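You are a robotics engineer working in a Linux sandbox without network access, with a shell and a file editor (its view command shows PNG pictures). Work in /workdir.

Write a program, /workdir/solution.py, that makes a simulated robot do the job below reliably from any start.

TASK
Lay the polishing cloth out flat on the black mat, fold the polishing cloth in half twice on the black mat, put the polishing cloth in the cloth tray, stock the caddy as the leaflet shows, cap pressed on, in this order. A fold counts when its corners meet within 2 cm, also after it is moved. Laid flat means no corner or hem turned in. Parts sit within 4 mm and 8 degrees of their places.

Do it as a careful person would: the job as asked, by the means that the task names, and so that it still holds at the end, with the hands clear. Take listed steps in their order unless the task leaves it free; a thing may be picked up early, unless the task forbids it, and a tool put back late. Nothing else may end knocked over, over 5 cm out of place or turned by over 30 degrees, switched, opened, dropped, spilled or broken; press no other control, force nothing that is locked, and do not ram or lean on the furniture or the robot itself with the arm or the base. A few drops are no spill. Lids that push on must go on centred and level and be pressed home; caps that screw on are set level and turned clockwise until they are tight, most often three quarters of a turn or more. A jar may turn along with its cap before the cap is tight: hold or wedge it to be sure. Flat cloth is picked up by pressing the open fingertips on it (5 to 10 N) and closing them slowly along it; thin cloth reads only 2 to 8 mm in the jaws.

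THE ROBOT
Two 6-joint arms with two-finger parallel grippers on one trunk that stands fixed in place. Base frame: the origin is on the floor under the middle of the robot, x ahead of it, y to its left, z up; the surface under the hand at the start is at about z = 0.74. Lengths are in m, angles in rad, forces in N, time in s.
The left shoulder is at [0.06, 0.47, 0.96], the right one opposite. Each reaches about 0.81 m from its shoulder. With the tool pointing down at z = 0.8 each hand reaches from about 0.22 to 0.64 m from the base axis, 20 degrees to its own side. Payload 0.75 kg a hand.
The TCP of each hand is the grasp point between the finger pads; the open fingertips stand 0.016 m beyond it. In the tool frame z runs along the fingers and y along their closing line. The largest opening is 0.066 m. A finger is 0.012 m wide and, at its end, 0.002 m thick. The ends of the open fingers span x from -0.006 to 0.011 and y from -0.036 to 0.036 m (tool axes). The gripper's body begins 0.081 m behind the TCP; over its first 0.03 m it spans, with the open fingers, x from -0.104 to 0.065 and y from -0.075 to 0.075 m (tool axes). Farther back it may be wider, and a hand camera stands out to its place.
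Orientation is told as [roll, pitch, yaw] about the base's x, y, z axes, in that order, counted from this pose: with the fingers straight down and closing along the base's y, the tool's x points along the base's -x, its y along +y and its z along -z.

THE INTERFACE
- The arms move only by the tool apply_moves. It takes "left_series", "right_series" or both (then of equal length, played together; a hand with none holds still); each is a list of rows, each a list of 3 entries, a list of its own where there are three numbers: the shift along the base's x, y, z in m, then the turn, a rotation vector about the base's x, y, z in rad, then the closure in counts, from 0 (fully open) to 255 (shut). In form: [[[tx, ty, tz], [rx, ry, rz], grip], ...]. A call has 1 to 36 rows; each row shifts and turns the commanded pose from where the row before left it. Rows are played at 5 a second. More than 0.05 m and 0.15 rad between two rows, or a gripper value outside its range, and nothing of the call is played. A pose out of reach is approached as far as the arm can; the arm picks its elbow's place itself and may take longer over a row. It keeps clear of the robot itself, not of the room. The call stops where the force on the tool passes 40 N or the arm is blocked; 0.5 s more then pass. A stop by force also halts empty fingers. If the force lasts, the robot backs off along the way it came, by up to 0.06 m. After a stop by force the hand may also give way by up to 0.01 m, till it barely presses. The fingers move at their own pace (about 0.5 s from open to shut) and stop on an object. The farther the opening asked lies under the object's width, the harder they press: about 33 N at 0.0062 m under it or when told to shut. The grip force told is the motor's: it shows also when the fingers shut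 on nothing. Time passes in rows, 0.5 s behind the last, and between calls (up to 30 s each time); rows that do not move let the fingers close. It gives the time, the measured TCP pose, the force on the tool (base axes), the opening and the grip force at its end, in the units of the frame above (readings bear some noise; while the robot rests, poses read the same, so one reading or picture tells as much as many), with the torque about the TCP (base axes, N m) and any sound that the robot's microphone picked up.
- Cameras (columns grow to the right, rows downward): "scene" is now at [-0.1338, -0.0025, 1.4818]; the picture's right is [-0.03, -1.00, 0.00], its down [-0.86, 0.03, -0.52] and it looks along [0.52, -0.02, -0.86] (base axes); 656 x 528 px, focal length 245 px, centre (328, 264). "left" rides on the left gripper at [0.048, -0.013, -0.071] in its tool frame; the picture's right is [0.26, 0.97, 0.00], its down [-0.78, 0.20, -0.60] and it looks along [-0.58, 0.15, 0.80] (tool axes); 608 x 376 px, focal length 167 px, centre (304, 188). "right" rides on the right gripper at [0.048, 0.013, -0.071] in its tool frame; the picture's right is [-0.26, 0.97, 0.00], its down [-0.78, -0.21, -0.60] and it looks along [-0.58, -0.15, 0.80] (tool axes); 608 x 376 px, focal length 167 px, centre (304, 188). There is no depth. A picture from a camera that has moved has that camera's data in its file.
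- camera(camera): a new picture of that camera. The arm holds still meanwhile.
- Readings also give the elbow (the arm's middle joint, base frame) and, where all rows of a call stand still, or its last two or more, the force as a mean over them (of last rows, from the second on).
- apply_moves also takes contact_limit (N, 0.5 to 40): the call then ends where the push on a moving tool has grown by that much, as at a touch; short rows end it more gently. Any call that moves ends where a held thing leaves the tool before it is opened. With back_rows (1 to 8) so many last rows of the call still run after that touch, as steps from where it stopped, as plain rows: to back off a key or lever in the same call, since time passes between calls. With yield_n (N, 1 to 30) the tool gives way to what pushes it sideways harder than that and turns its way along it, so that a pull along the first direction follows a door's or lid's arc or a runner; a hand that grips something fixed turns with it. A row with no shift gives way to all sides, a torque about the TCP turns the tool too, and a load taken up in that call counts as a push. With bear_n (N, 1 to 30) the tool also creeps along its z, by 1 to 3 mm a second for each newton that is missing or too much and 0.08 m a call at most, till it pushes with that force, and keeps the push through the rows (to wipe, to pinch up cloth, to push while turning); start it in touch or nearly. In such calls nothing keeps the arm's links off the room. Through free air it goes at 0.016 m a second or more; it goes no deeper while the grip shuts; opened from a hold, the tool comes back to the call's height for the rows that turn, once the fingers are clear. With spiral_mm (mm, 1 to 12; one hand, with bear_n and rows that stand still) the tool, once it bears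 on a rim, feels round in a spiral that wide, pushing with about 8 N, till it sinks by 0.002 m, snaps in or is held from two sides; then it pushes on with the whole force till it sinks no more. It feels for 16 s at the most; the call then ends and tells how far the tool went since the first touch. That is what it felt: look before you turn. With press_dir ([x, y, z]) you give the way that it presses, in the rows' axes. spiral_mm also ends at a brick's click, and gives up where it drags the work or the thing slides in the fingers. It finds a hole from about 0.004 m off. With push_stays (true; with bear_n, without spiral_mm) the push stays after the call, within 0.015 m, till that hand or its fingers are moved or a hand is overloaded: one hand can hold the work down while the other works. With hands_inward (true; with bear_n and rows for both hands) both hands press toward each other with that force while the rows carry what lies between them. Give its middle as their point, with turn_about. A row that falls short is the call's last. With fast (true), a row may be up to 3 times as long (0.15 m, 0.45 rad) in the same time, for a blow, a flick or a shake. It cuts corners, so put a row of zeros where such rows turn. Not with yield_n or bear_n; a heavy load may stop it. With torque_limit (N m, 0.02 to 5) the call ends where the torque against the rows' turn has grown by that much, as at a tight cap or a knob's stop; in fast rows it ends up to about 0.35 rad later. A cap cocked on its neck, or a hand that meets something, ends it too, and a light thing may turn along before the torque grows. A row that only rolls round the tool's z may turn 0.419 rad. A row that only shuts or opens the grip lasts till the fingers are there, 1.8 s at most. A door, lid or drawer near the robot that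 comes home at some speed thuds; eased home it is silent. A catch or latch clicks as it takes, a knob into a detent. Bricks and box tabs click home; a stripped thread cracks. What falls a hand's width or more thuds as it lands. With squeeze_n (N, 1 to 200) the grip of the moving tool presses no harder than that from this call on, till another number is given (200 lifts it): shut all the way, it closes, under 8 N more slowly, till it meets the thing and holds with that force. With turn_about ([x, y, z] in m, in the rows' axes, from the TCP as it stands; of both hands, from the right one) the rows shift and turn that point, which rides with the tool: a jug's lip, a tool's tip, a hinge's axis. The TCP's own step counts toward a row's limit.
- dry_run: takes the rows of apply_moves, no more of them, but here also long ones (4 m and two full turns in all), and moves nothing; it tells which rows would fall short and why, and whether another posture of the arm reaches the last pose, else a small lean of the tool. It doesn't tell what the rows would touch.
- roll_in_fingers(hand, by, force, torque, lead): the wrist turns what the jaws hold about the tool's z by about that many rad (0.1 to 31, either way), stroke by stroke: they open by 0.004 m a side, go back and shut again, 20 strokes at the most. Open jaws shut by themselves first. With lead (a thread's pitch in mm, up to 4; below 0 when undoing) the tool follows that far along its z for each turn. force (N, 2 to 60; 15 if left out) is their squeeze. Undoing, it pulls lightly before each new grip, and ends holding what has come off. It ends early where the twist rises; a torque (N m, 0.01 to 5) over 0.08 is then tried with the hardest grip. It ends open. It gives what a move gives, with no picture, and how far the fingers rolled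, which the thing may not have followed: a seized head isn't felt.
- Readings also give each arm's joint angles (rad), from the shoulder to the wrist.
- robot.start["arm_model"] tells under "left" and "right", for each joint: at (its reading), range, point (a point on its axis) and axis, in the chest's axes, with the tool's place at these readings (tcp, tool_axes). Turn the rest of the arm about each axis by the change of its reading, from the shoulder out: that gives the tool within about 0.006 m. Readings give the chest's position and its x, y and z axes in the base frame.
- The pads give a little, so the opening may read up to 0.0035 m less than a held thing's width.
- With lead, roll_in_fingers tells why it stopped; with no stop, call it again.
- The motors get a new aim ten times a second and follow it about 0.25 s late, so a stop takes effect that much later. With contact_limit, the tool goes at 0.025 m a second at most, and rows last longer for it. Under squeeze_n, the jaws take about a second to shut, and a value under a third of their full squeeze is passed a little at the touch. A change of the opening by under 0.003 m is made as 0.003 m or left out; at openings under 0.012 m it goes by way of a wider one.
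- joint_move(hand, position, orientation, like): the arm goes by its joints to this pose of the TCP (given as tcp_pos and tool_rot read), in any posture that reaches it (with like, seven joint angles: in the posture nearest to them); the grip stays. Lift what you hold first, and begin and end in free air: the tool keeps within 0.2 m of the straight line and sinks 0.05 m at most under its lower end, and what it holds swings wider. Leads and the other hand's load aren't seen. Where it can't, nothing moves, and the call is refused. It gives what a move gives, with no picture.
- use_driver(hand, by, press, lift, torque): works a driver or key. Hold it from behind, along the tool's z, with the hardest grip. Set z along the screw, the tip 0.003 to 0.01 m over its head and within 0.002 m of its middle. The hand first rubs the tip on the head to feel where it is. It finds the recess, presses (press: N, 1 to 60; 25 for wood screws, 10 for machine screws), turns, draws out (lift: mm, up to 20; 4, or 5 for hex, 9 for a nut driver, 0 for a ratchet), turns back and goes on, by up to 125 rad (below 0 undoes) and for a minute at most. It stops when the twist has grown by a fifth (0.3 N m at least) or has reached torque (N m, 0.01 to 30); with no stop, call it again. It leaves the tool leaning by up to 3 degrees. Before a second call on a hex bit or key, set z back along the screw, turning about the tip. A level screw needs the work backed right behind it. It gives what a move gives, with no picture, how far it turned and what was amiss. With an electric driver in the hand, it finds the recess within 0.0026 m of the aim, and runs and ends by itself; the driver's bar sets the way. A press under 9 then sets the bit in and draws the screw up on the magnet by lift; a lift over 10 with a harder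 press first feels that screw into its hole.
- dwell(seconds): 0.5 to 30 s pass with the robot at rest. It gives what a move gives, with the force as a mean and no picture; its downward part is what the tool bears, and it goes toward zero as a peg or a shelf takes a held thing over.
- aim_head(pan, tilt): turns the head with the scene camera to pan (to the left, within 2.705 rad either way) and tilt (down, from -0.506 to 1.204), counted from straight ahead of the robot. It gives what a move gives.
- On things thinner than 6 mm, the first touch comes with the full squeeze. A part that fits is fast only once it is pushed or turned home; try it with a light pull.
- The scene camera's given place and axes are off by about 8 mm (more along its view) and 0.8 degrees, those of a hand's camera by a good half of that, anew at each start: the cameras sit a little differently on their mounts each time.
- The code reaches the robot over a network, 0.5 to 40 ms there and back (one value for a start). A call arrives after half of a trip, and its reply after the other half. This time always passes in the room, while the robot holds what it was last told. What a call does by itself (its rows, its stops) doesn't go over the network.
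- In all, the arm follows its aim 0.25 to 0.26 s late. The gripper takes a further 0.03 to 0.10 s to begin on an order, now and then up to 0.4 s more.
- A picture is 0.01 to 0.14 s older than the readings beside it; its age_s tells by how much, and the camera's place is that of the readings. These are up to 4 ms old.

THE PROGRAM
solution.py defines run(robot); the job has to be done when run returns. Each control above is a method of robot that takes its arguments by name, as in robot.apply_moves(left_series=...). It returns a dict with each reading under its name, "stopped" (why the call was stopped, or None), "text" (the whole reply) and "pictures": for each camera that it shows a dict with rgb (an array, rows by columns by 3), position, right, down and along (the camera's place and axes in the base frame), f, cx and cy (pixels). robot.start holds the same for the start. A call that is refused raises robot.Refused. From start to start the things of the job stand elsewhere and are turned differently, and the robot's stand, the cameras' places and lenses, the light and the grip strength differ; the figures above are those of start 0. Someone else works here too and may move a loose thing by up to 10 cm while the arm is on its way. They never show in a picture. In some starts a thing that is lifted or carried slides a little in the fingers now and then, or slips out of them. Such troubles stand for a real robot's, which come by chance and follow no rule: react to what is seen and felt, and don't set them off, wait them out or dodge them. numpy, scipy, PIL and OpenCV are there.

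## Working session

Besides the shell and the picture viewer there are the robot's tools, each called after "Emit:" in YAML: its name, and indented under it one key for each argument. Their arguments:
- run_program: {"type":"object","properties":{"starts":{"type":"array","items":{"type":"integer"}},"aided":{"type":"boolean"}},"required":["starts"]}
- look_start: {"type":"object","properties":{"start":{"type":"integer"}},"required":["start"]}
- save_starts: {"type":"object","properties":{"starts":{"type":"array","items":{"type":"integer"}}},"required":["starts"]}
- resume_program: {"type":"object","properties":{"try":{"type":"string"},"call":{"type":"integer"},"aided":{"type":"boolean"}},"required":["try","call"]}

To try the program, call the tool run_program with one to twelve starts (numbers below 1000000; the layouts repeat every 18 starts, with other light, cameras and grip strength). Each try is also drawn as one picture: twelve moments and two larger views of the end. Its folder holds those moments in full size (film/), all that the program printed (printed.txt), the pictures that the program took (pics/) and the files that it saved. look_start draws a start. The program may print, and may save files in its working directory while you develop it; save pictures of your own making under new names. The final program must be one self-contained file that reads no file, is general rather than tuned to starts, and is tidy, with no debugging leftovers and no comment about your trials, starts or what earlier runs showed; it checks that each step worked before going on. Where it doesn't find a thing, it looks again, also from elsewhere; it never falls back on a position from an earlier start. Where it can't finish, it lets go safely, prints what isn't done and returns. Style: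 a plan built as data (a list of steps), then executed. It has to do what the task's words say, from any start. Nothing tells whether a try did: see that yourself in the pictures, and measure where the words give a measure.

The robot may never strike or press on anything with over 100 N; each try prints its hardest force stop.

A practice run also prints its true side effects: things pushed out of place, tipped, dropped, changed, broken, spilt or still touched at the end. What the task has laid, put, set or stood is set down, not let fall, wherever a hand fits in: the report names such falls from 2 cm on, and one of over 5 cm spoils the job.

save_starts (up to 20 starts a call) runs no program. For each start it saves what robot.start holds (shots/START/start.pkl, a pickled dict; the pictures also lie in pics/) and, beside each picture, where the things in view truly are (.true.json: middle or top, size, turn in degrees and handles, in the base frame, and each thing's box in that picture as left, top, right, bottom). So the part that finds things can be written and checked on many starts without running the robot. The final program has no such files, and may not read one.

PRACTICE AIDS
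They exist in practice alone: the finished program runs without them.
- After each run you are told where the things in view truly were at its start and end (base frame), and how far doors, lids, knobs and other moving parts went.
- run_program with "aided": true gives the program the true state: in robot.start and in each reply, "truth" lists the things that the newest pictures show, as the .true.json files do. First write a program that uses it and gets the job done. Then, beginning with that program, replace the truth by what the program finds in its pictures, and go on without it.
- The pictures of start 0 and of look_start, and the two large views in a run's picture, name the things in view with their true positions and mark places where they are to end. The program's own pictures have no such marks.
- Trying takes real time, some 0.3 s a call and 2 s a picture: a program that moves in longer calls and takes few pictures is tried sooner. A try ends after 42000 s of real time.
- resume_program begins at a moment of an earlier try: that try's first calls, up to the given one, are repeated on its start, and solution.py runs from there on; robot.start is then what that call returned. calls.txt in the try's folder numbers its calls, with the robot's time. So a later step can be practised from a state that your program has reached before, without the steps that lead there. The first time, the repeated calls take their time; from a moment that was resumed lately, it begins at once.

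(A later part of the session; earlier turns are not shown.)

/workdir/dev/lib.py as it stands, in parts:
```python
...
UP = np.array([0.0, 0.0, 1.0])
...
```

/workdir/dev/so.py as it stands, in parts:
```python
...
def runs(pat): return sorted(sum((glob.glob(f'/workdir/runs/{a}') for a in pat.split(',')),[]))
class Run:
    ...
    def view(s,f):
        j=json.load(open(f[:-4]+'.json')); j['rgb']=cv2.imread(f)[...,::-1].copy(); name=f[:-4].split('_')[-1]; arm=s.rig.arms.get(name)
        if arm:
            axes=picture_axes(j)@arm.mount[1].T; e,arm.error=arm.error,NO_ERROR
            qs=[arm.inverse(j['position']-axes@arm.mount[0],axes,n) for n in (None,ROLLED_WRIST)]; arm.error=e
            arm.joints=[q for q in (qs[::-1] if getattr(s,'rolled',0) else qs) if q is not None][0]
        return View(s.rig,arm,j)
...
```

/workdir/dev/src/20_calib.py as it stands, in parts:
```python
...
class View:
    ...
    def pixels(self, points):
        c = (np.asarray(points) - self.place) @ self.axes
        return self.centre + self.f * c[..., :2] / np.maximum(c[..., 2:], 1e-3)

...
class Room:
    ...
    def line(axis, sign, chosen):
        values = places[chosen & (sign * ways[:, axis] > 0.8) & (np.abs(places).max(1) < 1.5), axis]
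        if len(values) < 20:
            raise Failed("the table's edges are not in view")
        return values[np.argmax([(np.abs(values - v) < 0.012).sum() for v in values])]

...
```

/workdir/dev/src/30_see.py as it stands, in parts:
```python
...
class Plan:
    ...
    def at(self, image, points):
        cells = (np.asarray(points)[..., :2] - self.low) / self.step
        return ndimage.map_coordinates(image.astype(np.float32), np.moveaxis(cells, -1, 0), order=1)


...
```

View /workdir/v/a.png

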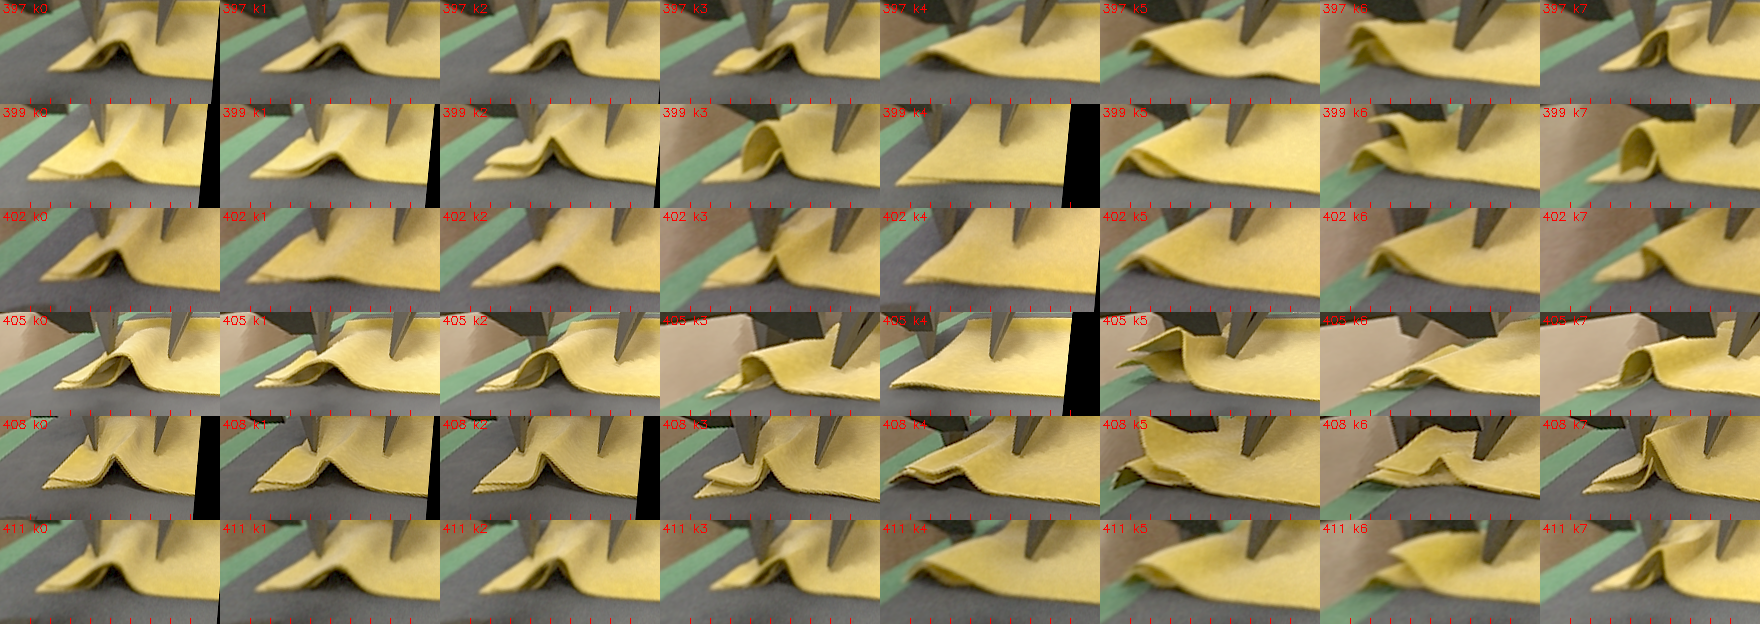

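```bash
cd /workdir; cat > dev/s1.py <<'E'
from so import *
rows=[]
for r in runs(sys.argv[1]):
    R=Run(r); R.rolled=1; ims={}
    for x in R.res:
        if x['tag']!='front': continue
        v=R.view(R.at(x,0)); al=x['along']; out=np.cross(UP,al)
        a,z=np.meshgrid(np.arange(-0.01,0.08,0.00025),np.arange(0.028,-0.008,-0.00025))
        P=x['end']+x['inset']*out+a[...,None]*al+z[...,None]*UP
        px=v.pixels(P.reshape(-1,3)).reshape(*a.shape,2).astype(np.float32)
        im=cv2.remap(v.rgb[...,::-1].copy(),px[...,0],px[...,1],cv2.INTER_CUBIC); im=(255*(im/255)**.6).astype(np.uint8)
        for t in range(0,90,10): cv2.line(im,(40+4*t,138),(40+4*t,144),(0,0,255),1)
        cv2.rectangle(im,(40+4*37,112-16),(40+4*49,112-8),(255,0,0),1)
        cv2.putText(im,'%s k%d'%(r[-3:],x['k']),(2,12),0,.4,(0,0,255),1); ims[x['k']]=im
        if x['k']==0: print(r[-3:], 'cam',((v.place-x['end']-x['inset']*out)*1e3).round(), 'truth near',((x['c'][[0,3]]-x['end']-x['inset']*out)*1e3).round(), 'R',((x['R']-x['end'])*1e3).round())
    rows.append(np.hstack([ims.get(k,im*0) for k in (0,1,2,3)]))
cv2.imwrite('/workdir/v/a.png',np.vstack(rows))
E
grep -n "class View" -A45 dev/src/20_calib.py dev/src/25_survey.py dev/src/30_see.py | head -70; python3 dev/s1.py '106_*'
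```

```text
dev/src/20_calib.py:6:class View:
dev/src/20_calib.py-7-    """A picture with the true place of its camera."""
dev/src/20_calib.py-8-
dev/src/20_calib.py-9-    def __init__(self, rig, arm, picture):
dev/src/20_calib.py-10-        self.rig, self.arm = rig, arm
dev/src/20_calib.py-11-        self.rgb = np.asarray(picture["rgb"])
dev/src/20_calib.py-12-        self.balanced = balance(self.rgb)
dev/src/20_calib.py-13-        self.f, self.centre = picture["f"], np.array([picture["cx"], picture["cy"]]) - 0.5
dev/src/20_calib.py-14-        self.given = np.asarray(picture["position"], float), picture_axes(picture)
dev/src/20_calib.py-15-        if arm:
dev/src/20_calib.py-16-            axes = self.given[1] @ arm.mount[1].T
dev/src/20_calib.py-17-            self.joints = arm.refine(arm.joints, self.given[0] - axes @ arm.mount[0], axes)
dev/src/20_calib.py-18-            self.width = arm.width
dev/src/20_calib.py-19-        self.place, self.axes = self.pose()
dev/src/20_calib.py-20-
dev/src/20_calib.py-21-    def pose(self, error=None):
dev/src/20_calib.py-22-        if self.arm:
dev/src/20_calib.py-23-            return self.arm.camera_pose(self.joints, error)
dev/src/20_calib.py-24-        e = self.rig.scene_error if error is None else error
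dev/src/20_calib.py-25-        return self.given[0] + e[:3], turn(e[3:]) @ self.given[1]
dev/src/20_calib.py-26-
dev/src/20_calib.py-27-    def pixels(self, points):
dev/src/20_calib.py-28-        c = (np.asarray(points) - self.place) @ self.axes
dev/src/20_calib.py-29-        return self.centre + self.f * c[..., :2] / np.maximum(c[..., 2:], 1e-3)
dev/src/20_calib.py-30-
dev/src/20_calib.py-31-    def rays(self, pixels):
dev/src/20_calib.py-32-        c = (np.asarray(pixels, float) - self.centre) / self.f
dev/src/20_calib.py-33-        return np.concatenate([c, np.ones_like(c[..., :1])], -1) @ self.axes.T
dev/src/20_calib.py-34-
dev/src/20_calib.py-35-    def on_level(self, pixels, z):
dev/src/20_calib.py-36-        d = self.rays(pixels)
dev/src/20_calib.py-37-        return self.place + d * (z - self.place[2]) / np.minimum(d[..., 2:], -1e-3)
dev/src/20_calib.py-38-
dev/src/20_calib.py-39-    def colours(self, points):
dev/src/20_calib.py-40-        pixels = self.pixels(points)
dev/src/20_calib.py-41-        return np.stack([sample(self.balanced[..., k], pixels) for k in range(3)], -1)
dev/src/20_calib.py-42-
dev/src/20_calib.py-43-    def shows(self, pixels, margin=2):
dev/src/20_calib.py-44-        size = np.array(self.rgb.shape[1::-1])
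dev/src/20_calib.py-45-        return ((pixels >= margin) & (pixels < size - 1 - margin)).all(-1)
dev/src/20_calib.py-46-
dev/src/20_calib.py-47-
dev/src/20_calib.py-48-def sample(image, pixels):
dev/src/20_calib.py-49-    return ndimage.map_coordinates(image, [pixels[..., 1], pixels[..., 0]], order=1, mode="nearest")
dev/src/20_calib.py-50-
dev/src/20_calib.py-51-
397 cam [ 59. 105.  57.] truth near [[ 6. -6.  1.]
 [ 9. -5.  2.]] R [43.  0.  8.]
399 cam [ 56. 102.  65.] truth near [[-4. -3.  1.]
 [ 0. -8.  4.]] R [47.  1.  8.]
402 cam [ 69. 109.  79.] truth near [[ 0. -4.  1.]
 [ 3. -7.  3.]] R [41.  2.  7.]
405 cam [75. 99. 52.] truth near [[10. -2.  1.]
 [10. -7.  3.]] R [47.  0.  8.]
408 cam [ 51. 104.  70.] truth near [[  4.  -4.   1.]
 [  5. -10.   3.]] R [44. -1.  7.]
411 cam [ 59. 114.  67.] truth near [[-0. -4.  1.]
 [ 3. -7.  3.]] R [42.  0.  7.]
```

View /workdir/v/a.png

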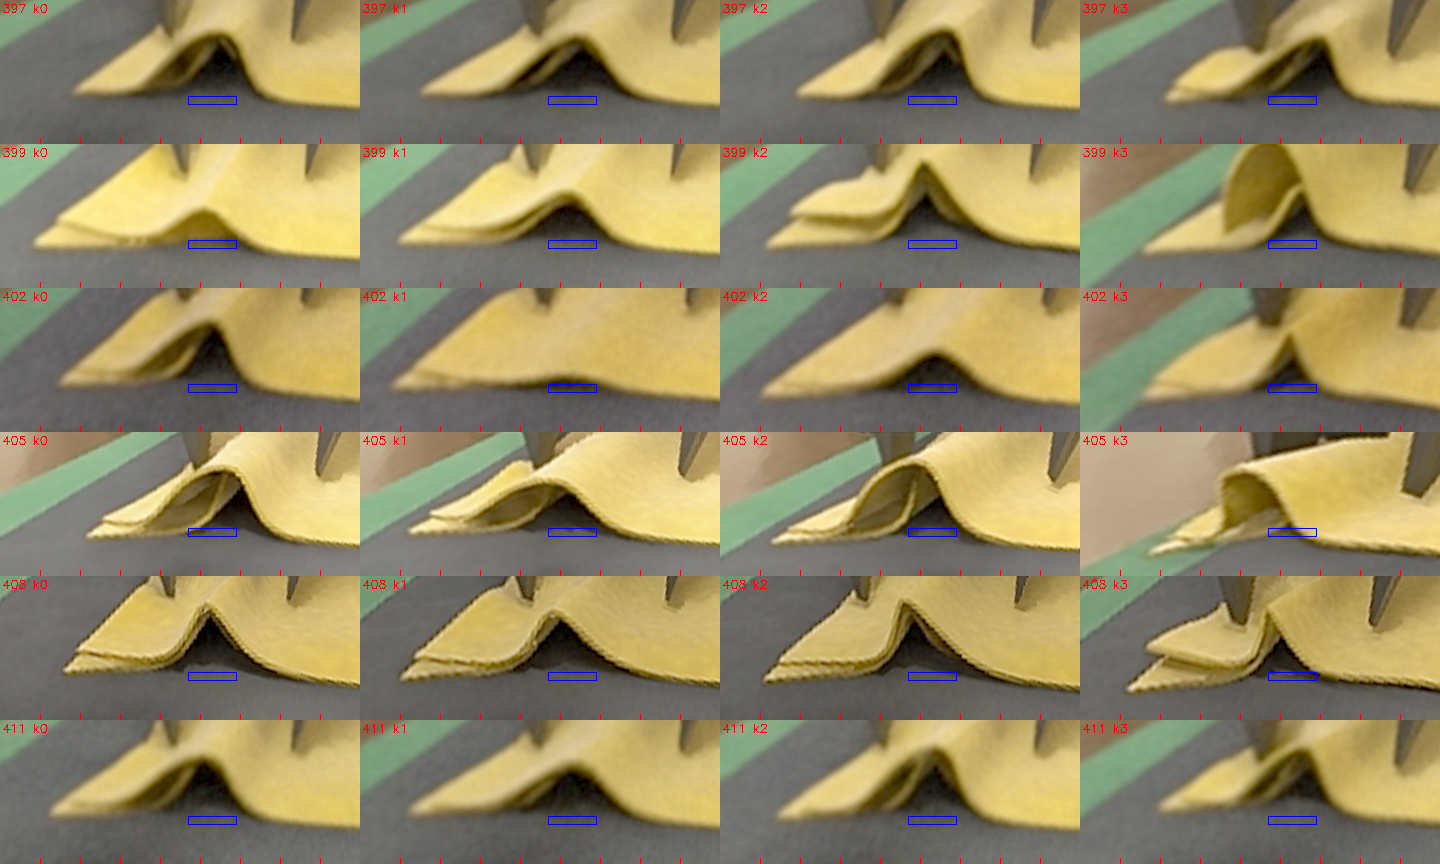

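```bash
cd /workdir; cat dev/src/30_see.py; cat dev/src/40_cloth.py; cat dev/src/70_run.py; cat dev/x46.py
```

```text
# ---------------------------------------------------------------- seeing the things

TRAY_SIDE = 0.22
TRAY_FLOOR = TABLE + 0.004
TRAY_RIM = TABLE + 0.024


class Plan:
    """A picture redrawn as seen from above, on one level."""

    def __init__(self, view, z, low, high, step=0.001):
        self.low, self.step, self.z = np.asarray(low, float)[:2], step, z
        xs, ys = (np.arange(low[k], high[k], step) for k in (0, 1))
        self.places = np.dstack(np.meshgrid(xs, ys, [z], indexing="ij"))
        pixels = view.pixels(self.places).astype(np.float32)
        seen = view.shows(pixels) & ((self.places - view.place) @ view.axes[:, 2] > 0.01)
        self.rgb, self.balanced = (cv2.remap(image, pixels, None, cv2.INTER_CUBIC).astype(np.float32) * seen[..., None]
                                   for image in (view.rgb, view.balanced))

    def outline(self, mask):
        contours, _ = cv2.findContours(mask.astype(np.uint8), cv2.RETR_EXTERNAL, cv2.CHAIN_APPROX_NONE)
        contour = max(contours, key=cv2.contourArea)[:, 0, ::-1]
        return np.c_[self.low + self.step * contour, np.full(len(contour), self.z)]

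    def at(self, image, points):
        cells = (np.asarray(points)[..., :2] - self.low) / self.step
        return ndimage.map_coordinates(image.astype(np.float32), np.moveaxis(cells, -1, 0), order=1)


def table_plan(view, room, z, step=0.001):
    return Plan(view, z, (room.near - 0.01, room.right), (room.far - 0.12, room.left + 0.08), step)


def blobs(mask, least):
    """The mask's connected parts of at least `least` pixels, largest first."""
    count, labels, stats, _ = cv2.connectedComponentsWithStats(mask.astype(np.uint8))
    order = sorted(range(1, count), key=lambda k: -stats[k, 4])
    return [labels == k for k in order if stats[k, 4] >= least]


def is_yellow(c):
    r, g, b = c[..., 0], c[..., 1], c[..., 2]
    return (g > 0.64 * r) & (g < 1.08 * r) & (b < 0.47 * g) & (r > 40)


def is_pale(c):
    r, g, b = c[..., 0], c[..., 1], c[..., 2]
    return (b > 0.52 * r) & (b < 0.97 * r) & (g > 0.76 * r) & (g < 1.16 * r) & (r > 85)


def box_around(points):
    """The least rectangle round level points: middle, yaw of its first side, and sides."""
    (x, y), sides, angle = cv2.minAreaRect((points[:, :2] * 1000).astype(np.float32))
    return np.array([x / 1000, y / 1000, points[0, 2]]), np.radians(angle), np.array(sides) / 1000


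@dataclass
class Tip:
    """A corner of the cloth's outline, the ways of its two edges, and how unlike a hem's corner it is."""
    place: np.ndarray
    ways: list
    doubt: float
    blunt: float


class Cloth:
    """The cloth's outline from above. Its corners run near left, near right, far right, far left."""

    def __init__(self, view, room, z=MAT_TOP + 0.001):
        self.plan = plan = table_plan(view, room, z)
        parts = blobs(is_yellow(plan.rgb), 4000)
        if not parts:
            raise Failed("the cloth is not in view")
        tint = np.minimum(plan.rgb[..., 0], plan.rgb[..., 1]) - plan.rgb[..., 2]
        rim = cv2.dilate(parts[0].astype(np.uint8), np.ones((5, 5))) > 0
        core = cv2.erode(parts[0].astype(np.uint8), np.ones((7, 7))) > 0
        self.mask = ndimage.binary_fill_holes(blobs(core | rim & (tint > 0.48 * np.median(tint[parts[0]])), 1)[0])
        self.outline = plan.outline(self.mask)
        self.area = self.mask.sum() * plan.step ** 2
        self.middle = plan.places[self.mask].mean(0)
        self.centre, yaw, sides = box_around(self.outline)
        quarter = int(np.round(yaw / (np.pi / 2)))
        self.yaw, self.sides = yaw - quarter * np.pi / 2, np.roll(sides, quarter)
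        self.ahead, self.leftward = heading(self.yaw), heading(self.yaw + np.pi / 2)
        self.depth = ndimage.distance_transform_edt(self.mask) * plan.step
        if self.area < min(OPEN_AREA, 0.85 * sides.prod()):
            self.yaw = room.mat_yaw
        diagonals = quarters(self.yaw) + np.roll(quarters(self.yaw), 1, 0)
        self.corners = np.array([self.outline[np.argmax(self.outline @ d)] + 0.001 * d for d in diagonals])

    @property
    def is_flat(self):
        """All four corners are out, and no hem is turned in."""
        edges = np.roll(self.corners, -1, 0) - self.corners
        lengths = np.linalg.norm(edges, axis=1)
        inside = np.abs(np.cross(self.outline[:, None] - self.corners, edges)[..., 2] / lengths).min(1)
        square = [tip.place for tip in self.tips() if tip.doubt < 1.6]
        return (lengths.min() > 0.285 and self.area > 0.086 and inside.max() < 0.016
                and all(any(apart(corner, place) < 0.01 for place in square) for corner in self.corners))

    def tips(self):
        """Points of the outline that look like a corner of the hem."""
        smooth = ndimage.gaussian_filter1d(self.outline, 1.5, axis=0, mode="wrap")
        run = np.r_[0.0, np.cumsum(np.linalg.norm(np.diff(smooth, axis=0), axis=1))]
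        ring = np.stack([np.interp(np.arange(0.0, run[-1], 0.001), run, c) for c in smooth.T], 1)
        back, on = np.roll(ring, 24, 0) - ring, np.roll(ring, -24, 0) - ring
        sense = np.sign(np.cross(ring, np.roll(ring, -1, 0))[:, 2].sum())
        angles = np.arctan2(sense * np.cross(on, back)[:, 2], (on * back).sum(1)) % (2 * np.pi)
        tips = []
        for k in np.nonzero((angles == ndimage.minimum_filter1d(angles, 41, mode="wrap")) & (angles < 2.25))[0]:
            legs = [ring[(k + side * np.arange(7, 38)) % len(ring)] for side in (-1, 1)]
            ways = [unit(leg[-8:].mean(0) - leg[:8].mean(0)) for leg in legs]
            bent = sum(np.std(np.cross(leg, way)[:, 2]) for leg, way in zip(legs, ways))
            doubt = abs(np.arccos(np.clip(ways[0] @ ways[1], -1, 1)) - np.pi / 2) / 0.35 + bent / 0.002
            steps = np.linalg.lstsq(np.c_[ways[0], -ways[1]], legs[1].mean(0) - legs[0].mean(0), rcond=None)[0]
            blunt = np.linalg.norm(ring - legs[0].mean(0) - steps[0] * ways[0], axis=1).min()
            tips.append(Tip(ring[k] - 0.002 * unit(ways[0] + ways[1]), ways, doubt, blunt))
        return tips

    def free_mat(self, room, beyond=0.0):
        """For each place of the plan, how far it is from the mat's edge and from other things."""
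        plan = self.plan
        inside = room.mat_margin(plan.places) > 0
        bare = inside & ~ndimage.binary_dilation(self.mask, iterations=5)
        bright = plan.rgb.max(-1)
        things = ndimage.binary_opening(bare & (bright > 1.9 * np.percentile(bright[bare], 30)), iterations=3)
        things |= ndimage.binary_opening(~inside & ~self.mask & is_pale(plan.balanced), iterations=3)
        return ndimage.distance_transform_edt((room.mat_margin(plan.places) > -beyond) & ~things) * plan.step

    def rim(self, start, way):
        """Where a line from a point in the cloth leaves it."""
        line = start + np.arange(0.0, 0.45, 0.001)[:, None] * way
        return line[np.nonzero(self.plan.at(self.mask, line) > 0.5)[0].max(initial=0)]




def find_tray(view, room):
    """The tray's middle on its floor, and its yaw."""
    plan = Plan(view, TRAY_RIM, (room.near - 0.01, room.right + 0.01), (0.7, room.mat[1]), 0.002)
    white = ndimage.binary_fill_holes(ndimage.binary_closing(is_pale(plan.balanced), iterations=2))
    for part in blobs(cv2.morphologyEx(white.astype(np.uint8), cv2.MORPH_OPEN, np.ones((21, 21))), 8000):
        middle, yaw, sides = box_around(plan.outline(part))
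        if np.abs(sides - TRAY_SIDE).max() < 0.03:
            return at_height(middle, TRAY_FLOOR), (yaw + np.pi / 4) % (np.pi / 2) - np.pi / 4
    raise Failed("the tray is not in view")
# ---------------------------------------------------------------- handling the cloth

CLOTH_SIDE = 0.30
CLOTH_IN_JAWS = 0.0009
PINCH_OPENING = 0.048
PINCH_FORCE = 8.0
DRAG_REACH = 0.69
STROKE_REACH = 0.71
FRONT = 0.29
OPEN_AREA = 0.07


@dataclass
class Hold:
    """A pinch: its place, the tool's yaw and lean, and what it costs the arm."""
    arm: Arm
    point: np.ndarray
    yaw: float
    lean: float
    cost: float = 0.0

    def pose(self, height=0.0):
        axes = tool_axes(self.yaw, self.lean)
        return self.point + height * UP - axes @ FINGERTIP, axes

    def balls(self):
        return self.arm.balls(self.arm.inverse(*self.pose()), PINCH_OPENING)


def surface_under(room, point):
    return at_height(point, MAT_TOP if room.mat_margin(point) > -0.02 else TABLE)


def holds_at(arm, point, across, twist=0.0):
    """The ways to pinch at a point with the jaws closing about along `across`, best first."""
    holds = []
    for side, off, lean in itertools.product((-1, 1), np.unique([-twist, -twist / 2, 0.0, twist / 2, twist]),
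                                             np.arange(-0.7, 0.75, 0.1)):
        hold = Hold(arm, point, bearing(across) + side * np.pi / 2 + off, lean)
        hold.cost = (max(arm.strain(hold.pose(h)) for h in (0.0, 0.03)) + 2 * abs(lean) + 2 * abs(off)
                     + 0.1 * abs(wrap(hold.yaw - arm.outward(point))))
        if np.isfinite(hold.cost):
            holds.append(hold)
    return sorted(holds, key=lambda hold: hold.cost)


def hold_pair(lefts, rights):
    """The best two pinches that keep the hands apart, with their cost."""
    shapes = {id(hold): hold.balls() for hold in lefts[:40] + rights[:40]}
    for pair in sorted(itertools.product(lefts[:40], rights[:40]), key=lambda p: p[0].cost + p[1].cost):
        if gap_between(*(shapes[id(hold)] for hold in pair)) > 0.02:
            return list(pair), pair[0].cost + pair[1].cost
    return None, np.inf


def pinch(rig, holds, opening=PINCH_OPENING):
    """Presses the open fingertips on the cloth and gathers it between them."""
    for attempt in range(3):
        empty = [hold for hold in holds if attempt == 0 or hold.arm.width < CLOTH_IN_JAWS]
        for hold in empty:
            hold.arm.grip = closure(opening + 0.006 * attempt)
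        if attempt == 0:
            rig.swing({h.arm: h.arm.within_reach(h.point + 0.09 * UP, h.pose()[1]) for h in holds})
        else:
            rig.follow({h.arm: [h.pose(0.025)] for h in empty}, 0.008)
        low = {hold.arm: hold.pose(0.007) for hold in empty}
        rig.follow({arm: [pose] for arm, pose in low.items()}, 0.018)
        rig.settle(low, 0.001, 3)
        rig.press(low, PINCH_FORCE + 2 * attempt)
        rig.nudge({arm: 0 * UP for arm in low}, 255, rows=7)
        rig.ease(low)
        if all(hold.arm.width > CLOTH_IN_JAWS for hold in holds):
            return
    rig.open_to([hold.arm for hold in holds], opening)
    raise Failed("the fingers did not pick the cloth up")


def carry(rig, routes, pace=0.018):
    """Takes the fingertips through their places and axes; the cloth must stay in the jaws."""
    for station in zip(*routes.values()):
        goals = {arm: [arm.within_reach(*pose)] for arm, pose in zip(routes, station)}
        for _ in range(3):
            stopped = rig.follow(goals, pace)
            if any(arm.width < CLOTH_IN_JAWS / 2 for arm in routes):
                raise Failed("the cloth slipped out of the fingers")
            if not stopped:
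                break
            if "left the tool" not in stopped:
                raise Failed("a hand struck something")


def spread(rig, outward):
    """Lets go with the fingertips on the mat, so that they smooth the pinch out."""
    rig.press(outward, 5.0)
    rig.nudge({arm: way * PINCH_OPENING / 2 for arm, way in outward.items()}, closure(PINCH_OPENING), rows=5)
    rig.ease(outward)


def tauten(rig, most):
    """Parts the hands till the cloth between them is taut; gives their span."""
    span = apart(rig.left.tip, rig.right.tip)
    while span < most:
        line = unit(at_height(rig.left.tip - rig.right.tip, 0.0))
        carry(rig, {arm: [(arm.tip + arm.side * 0.004 * line, arm.pose[1])] for arm in rig.arms.values()})
        before, span = span, apart(rig.left.tip, rig.right.tip)
        if span < before + 0.003 or (rig.right.force - rig.left.force) @ line > 2 * 6.0:
            break
    return span


def best_place(cloth, room, yaw):
    """Where on the mat the open cloth has most room."""
    free = cloth.free_mat(room)
    side = np.linspace(-1, 1, 31)
    border = np.r_[[(a, b, 0) for a in side for b in (-1, 1)], [(a, b, 0) for a in (-1, 1) for b in side]]
    border = border @ rot_z(yaw).T * CLOTH_SIDE / 2
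    steps = np.arange(-0.06, 0.061, 0.005)
    places = room.mat + np.array([(x, y, 0.0) for x in steps for y in steps])
    clear = cloth.plan.at(free, places[:, None] + border).min(1)
    liked = room.mat + [-0.03, 0.0, 0.0]
    return places[np.argmax(np.minimum(clear, 0.03) - 0.1 * np.linalg.norm(places - liked, axis=1))]


def drag(job, cloth, goal):
    """Draws the cloth by its leading hem, raised so that it clears the mat's edge."""
    rig, room = job.rig, job.room
    way = max(quarters(room.mat_yaw), key=lambda n: n @ (goal - cloth.middle))
    normal = max(quarters(cloth.yaw), key=lambda n: n @ way)
    point = surface_under(room, cloth.rim(cloth.middle, way) - 0.02 * normal)
    length = (goal - point) @ way + (0.0 if cloth.area > OPEN_AREA else CLOTH_SIDE / 2)
    options = []
    for arm in rig.arms.values():
        steps = [s for s in np.linspace(0, max(length, 0.05), 41) if apart(point + s * way, arm.shoulder) < DRAG_REACH]
        for hold in holds_at(arm, point, np.cross(UP, normal), 0.3)[:1] if steps else ():
            options.append((max(steps) - 0.02 * hold.cost, max(steps), hold))
    if not options:
        raise Failed("the cloth is out of reach")
    _, length, hold = max(options, key=lambda option: option[0])
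    pinch(rig, [hold], 0.045)
    axes = tool_axes(hold.yaw)
    carry(rig, {hold.arm: [(at_height(point + share * length * way, MAT_TOP + height), axes)
                           for share, height in ((0.15, 0.03), (0.7, 0.03), (1.0, 0.01))]}, 0.02)
    spread(rig, {hold.arm: 0 * UP})


def stroke_routes(lines, turned=0.0):
    """Each hand's poses along its line, turning with the cloth; None where they are out of reach
    or the hands would meet."""
    if any(apart(point, arm.shoulder) > STROKE_REACH for arm, line in lines.items() for point in line):
        return None
    for ends in itertools.product((0.0, 1.3, -1.3), repeat=2):
        stations = {arm: list(zip(line, np.linspace(end - turned, end, len(line))))
                    for end, (arm, line) in zip(ends, lines.items())}
        if any(abs(yaw) > 0.5 and point[0] < FRONT for own in stations.values() for point, yaw in own):
            continue
        try:
            routes = {arm: [arm.within_reach(point, tool_axes(yaw)) for point, yaw in own]
                      for arm, own in stations.items()}
        except Failed:
            continue
        shapes = [[arm.balls(arm.inverse(*pose), 0.0) for pose in route] for arm, route in routes.items()]
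        if min(gap_between(a, b) for a, b in zip(*shapes)) > 0.02:
            return routes
    return None


def corner_strokes(job, cloth, goal):
    """Strokes that take the two corners that lag most toward their places round `goal`."""
    rig, room = job.rig, job.room
    normals = quarters(room.mat_yaw)
    wanted = goal + (normals + np.roll(normals, 1, 0)) * CLOTH_SIDE / 2
    lags = [(wanted - cloth.corners)[[k, (k + 1) % 4]].mean(0) @ normals[k] for k in range(4)]
    partly_off = room.mat_margin(cloth.corners[[0, 3]]).min() < -0.02 and lags[1] > 0.03
    usable = cloth.plan.places[(cloth.depth > 0.011) & (cloth.free_mat(room, 0.02) > 0.028)]
    for k in [1] if partly_off else np.argsort(lags)[::-1][:2]:
        ends = [k, (k + 1) % 4]
        if not len(usable):
            break
        starts = np.array([at_height(usable[np.linalg.norm(usable - c, axis=1).argmin()], MAT_TOP)
                           for c in cloth.corners[ends]])
        offsets = (starts - cloth.corners[ends]) * [1, 1, 0]
        if np.linalg.norm(offsets, axis=1).max() > 0.08:
            continue
        goals = wanted[ends] + offsets @ rot_z(room.mat_yaw - cloth.yaw).T
        if partly_off:
            goals += min(0.0, (starts[0] - goals[0]) @ normals[2]) * normals[2]
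        for share, arms in itertools.product(np.arange(1.0, 0.19, -0.05), itertools.permutations(rig.arms.values())):
            routes = stroke_routes({arm: np.linspace(a, a + share * (b - a), 4) for arm, a, b in zip(arms, starts, goals)})
            if routes:
                return routes
    return None


def stroke(rig, routes, opening=0.004):
    """Presses the fingertips on the cloth and slides it with them."""
    for arm in routes:
        arm.grip = closure(opening)
    rig.swing({arm: arm.within_reach(place + axes @ FINGERTIP + 0.08 * UP, axes)
               for arm, ((place, axes), *_) in routes.items()})
    low = {arm: (route[0][0] + 0.008 * UP, route[0][1]) for arm, route in routes.items()}
    rig.follow({arm: [pose] for arm, pose in low.items()}, 0.018)
    rig.settle(low, 0.0015, 2)
    rig.press(routes, 5.0)
    heights = {arm: (arm.place - route[0][0])[2] * UP for arm, route in routes.items()}
    stopped = rig.follow({arm: [(place + heights[arm], axes) for place, axes in route[1:]]
                          for arm, route in routes.items()}, 0.012, bear_n=3, press_dir=[0, 0, -1])
    for arm in routes:
        arm.push = np.zeros(6)
    rig.nudge(dict.fromkeys(routes, 0.025 * UP))
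    if stopped:
        raise Failed("a hand struck something")


def lay_flat(job):
    for attempt in range(10):
        cloth = Cloth(job.overview(), job.room)
        goal = best_place(cloth, job.room, job.room.mat_yaw)
        on_mat = cloth.plan.at(cloth.free_mat(job.room), cloth.outline).min() > 0.006
        report(job, cloth, on_mat)  # DBG
        if cloth.is_flat and on_mat and apart(cloth.centre, goal) < 0.02:
            return cloth
        try:
            if routes := corner_strokes(job, cloth, goal):
                stroke(job.rig, routes)
            else:
                drag(job, cloth, goal)
        except Failed as trouble:
            print("Laying the cloth out again:", trouble)
            let_cloth_go(job)
    raise Failed("the cloth does not lie flat")


def let_cloth_go(job):
    """Lowers whatever cloth is in the jaws to the mat, and opens them."""
    rig = job.rig
    holding = [arm for arm in rig.arms.values() if arm.grip == 255 and arm.width > CLOTH_IN_JAWS / 2]
    if holding:
        rig.follow({arm: [arm.within_reach(at_height(arm.tip + [0.05, 0, 0], MAT_TOP + 0.025), arm.pose[1])]
                    for arm in holding}, 0.02)
    rig.open_to(rig.arms.values(), PINCH_OPENING)




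# ---------------------------------------------------------------- the plan

@dataclass(frozen=True)
class Step:
    """What is done and by which function; how often it may fail; the step that the work is then
    taken up at, if not this one; and the step without which it cannot be done."""
    name: str
    action: Callable
    tries: int = 2
    back_to: str = None
    needs: str = "measure the table"


PLAN = [
    Step("measure the table", survey, needs=None),
    Step("take the caddy off the cloth", free_cloth),
    Step("lay the cloth out flat", lay_flat),
    Step("make room for folding", make_room, needs="lay the cloth out flat"),
    Step("fold the cloth in half", fold_once, 4, "lay the cloth out flat", "lay the cloth out flat"),
    Step("turn the halved cloth", turn_strip, 3, "lay the cloth out flat", "fold the cloth in half"),
    Step("fold the cloth in half again", fold_again, 3, "lay the cloth out flat", "turn the halved cloth"),
    Step("put the cloth in the tray", put_in_tray, 3, needs="fold the cloth in half again"),
    Step("put the caddy back", put_caddy_back),
    Step("put the dropper bottle in the caddy", partial(stock, kind=BOTTLE), 1),
    Step("press the cap on", partial(stock, kind=CAP), 1, needs="put the dropper bottle in the caddy"),
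    Step("put the dust blower in the caddy", partial(stock, kind=BLOWER), 1),
    Step("put the swab tube in the caddy", partial(stock, kind=TUBE), 1),
]


def clear_hands(job):
    """Lets go of the cloth, and takes both hands away from the table."""
    for action in (let_cloth_go, Job.park):
        try:
            action(job)
        except Failed as trouble:
            print(f"While clearing the hands, {trouble}.")


def execute(job, plan):
    """Works through the plan; gives the names of the steps that are not done."""
    names = [step.name for step in plan]
    failures, done, index = dict.fromkeys(names, 0), {None}, 0
    while index < len(plan):
        step, index = plan[index], index + 1
        if step.needs not in done:
            continue
        try:
            step.action(job)
            done.add(step.name)
            stage_end(job, step)  # DBG
        except Failed as trouble:
            print(f"Could not {step.name}: {trouble}.")
            stage_end(job, step, trouble)  # DBG
            clear_hands(job)
            failures[step.name] += 1
            if failures[step.name] < step.tries:
                index = names.index(step.back_to or step.name)
                done -= set(names[index:])
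    return [name for name in names if name not in done]


def run(robot):
    job = Job(robot)
    undone = execute(job, PLAN)
    clear_hands(job)
    print("Not done: " + "; ".join(undone) + "." if undone else "All done.")
VARS = [dict(), dict(ARCH_ALONG=0.037, ARCH_OPENINGS=(0.050, 0.035), SPINE_ALONG=0.035)]
def main(robot):
    V = variant() % len(VARS); globals().update(VARS[V]); say('V%d' % V); PICS.extend(['held', 'in']); STOP[0] = True
    try:
        job = JOB[0] = Job(Spy(robot)); undone = execute(job, PLAN[:8]); say(undone)
    except SystemError: pass
    finally: print(' | '.join(LINE))
```

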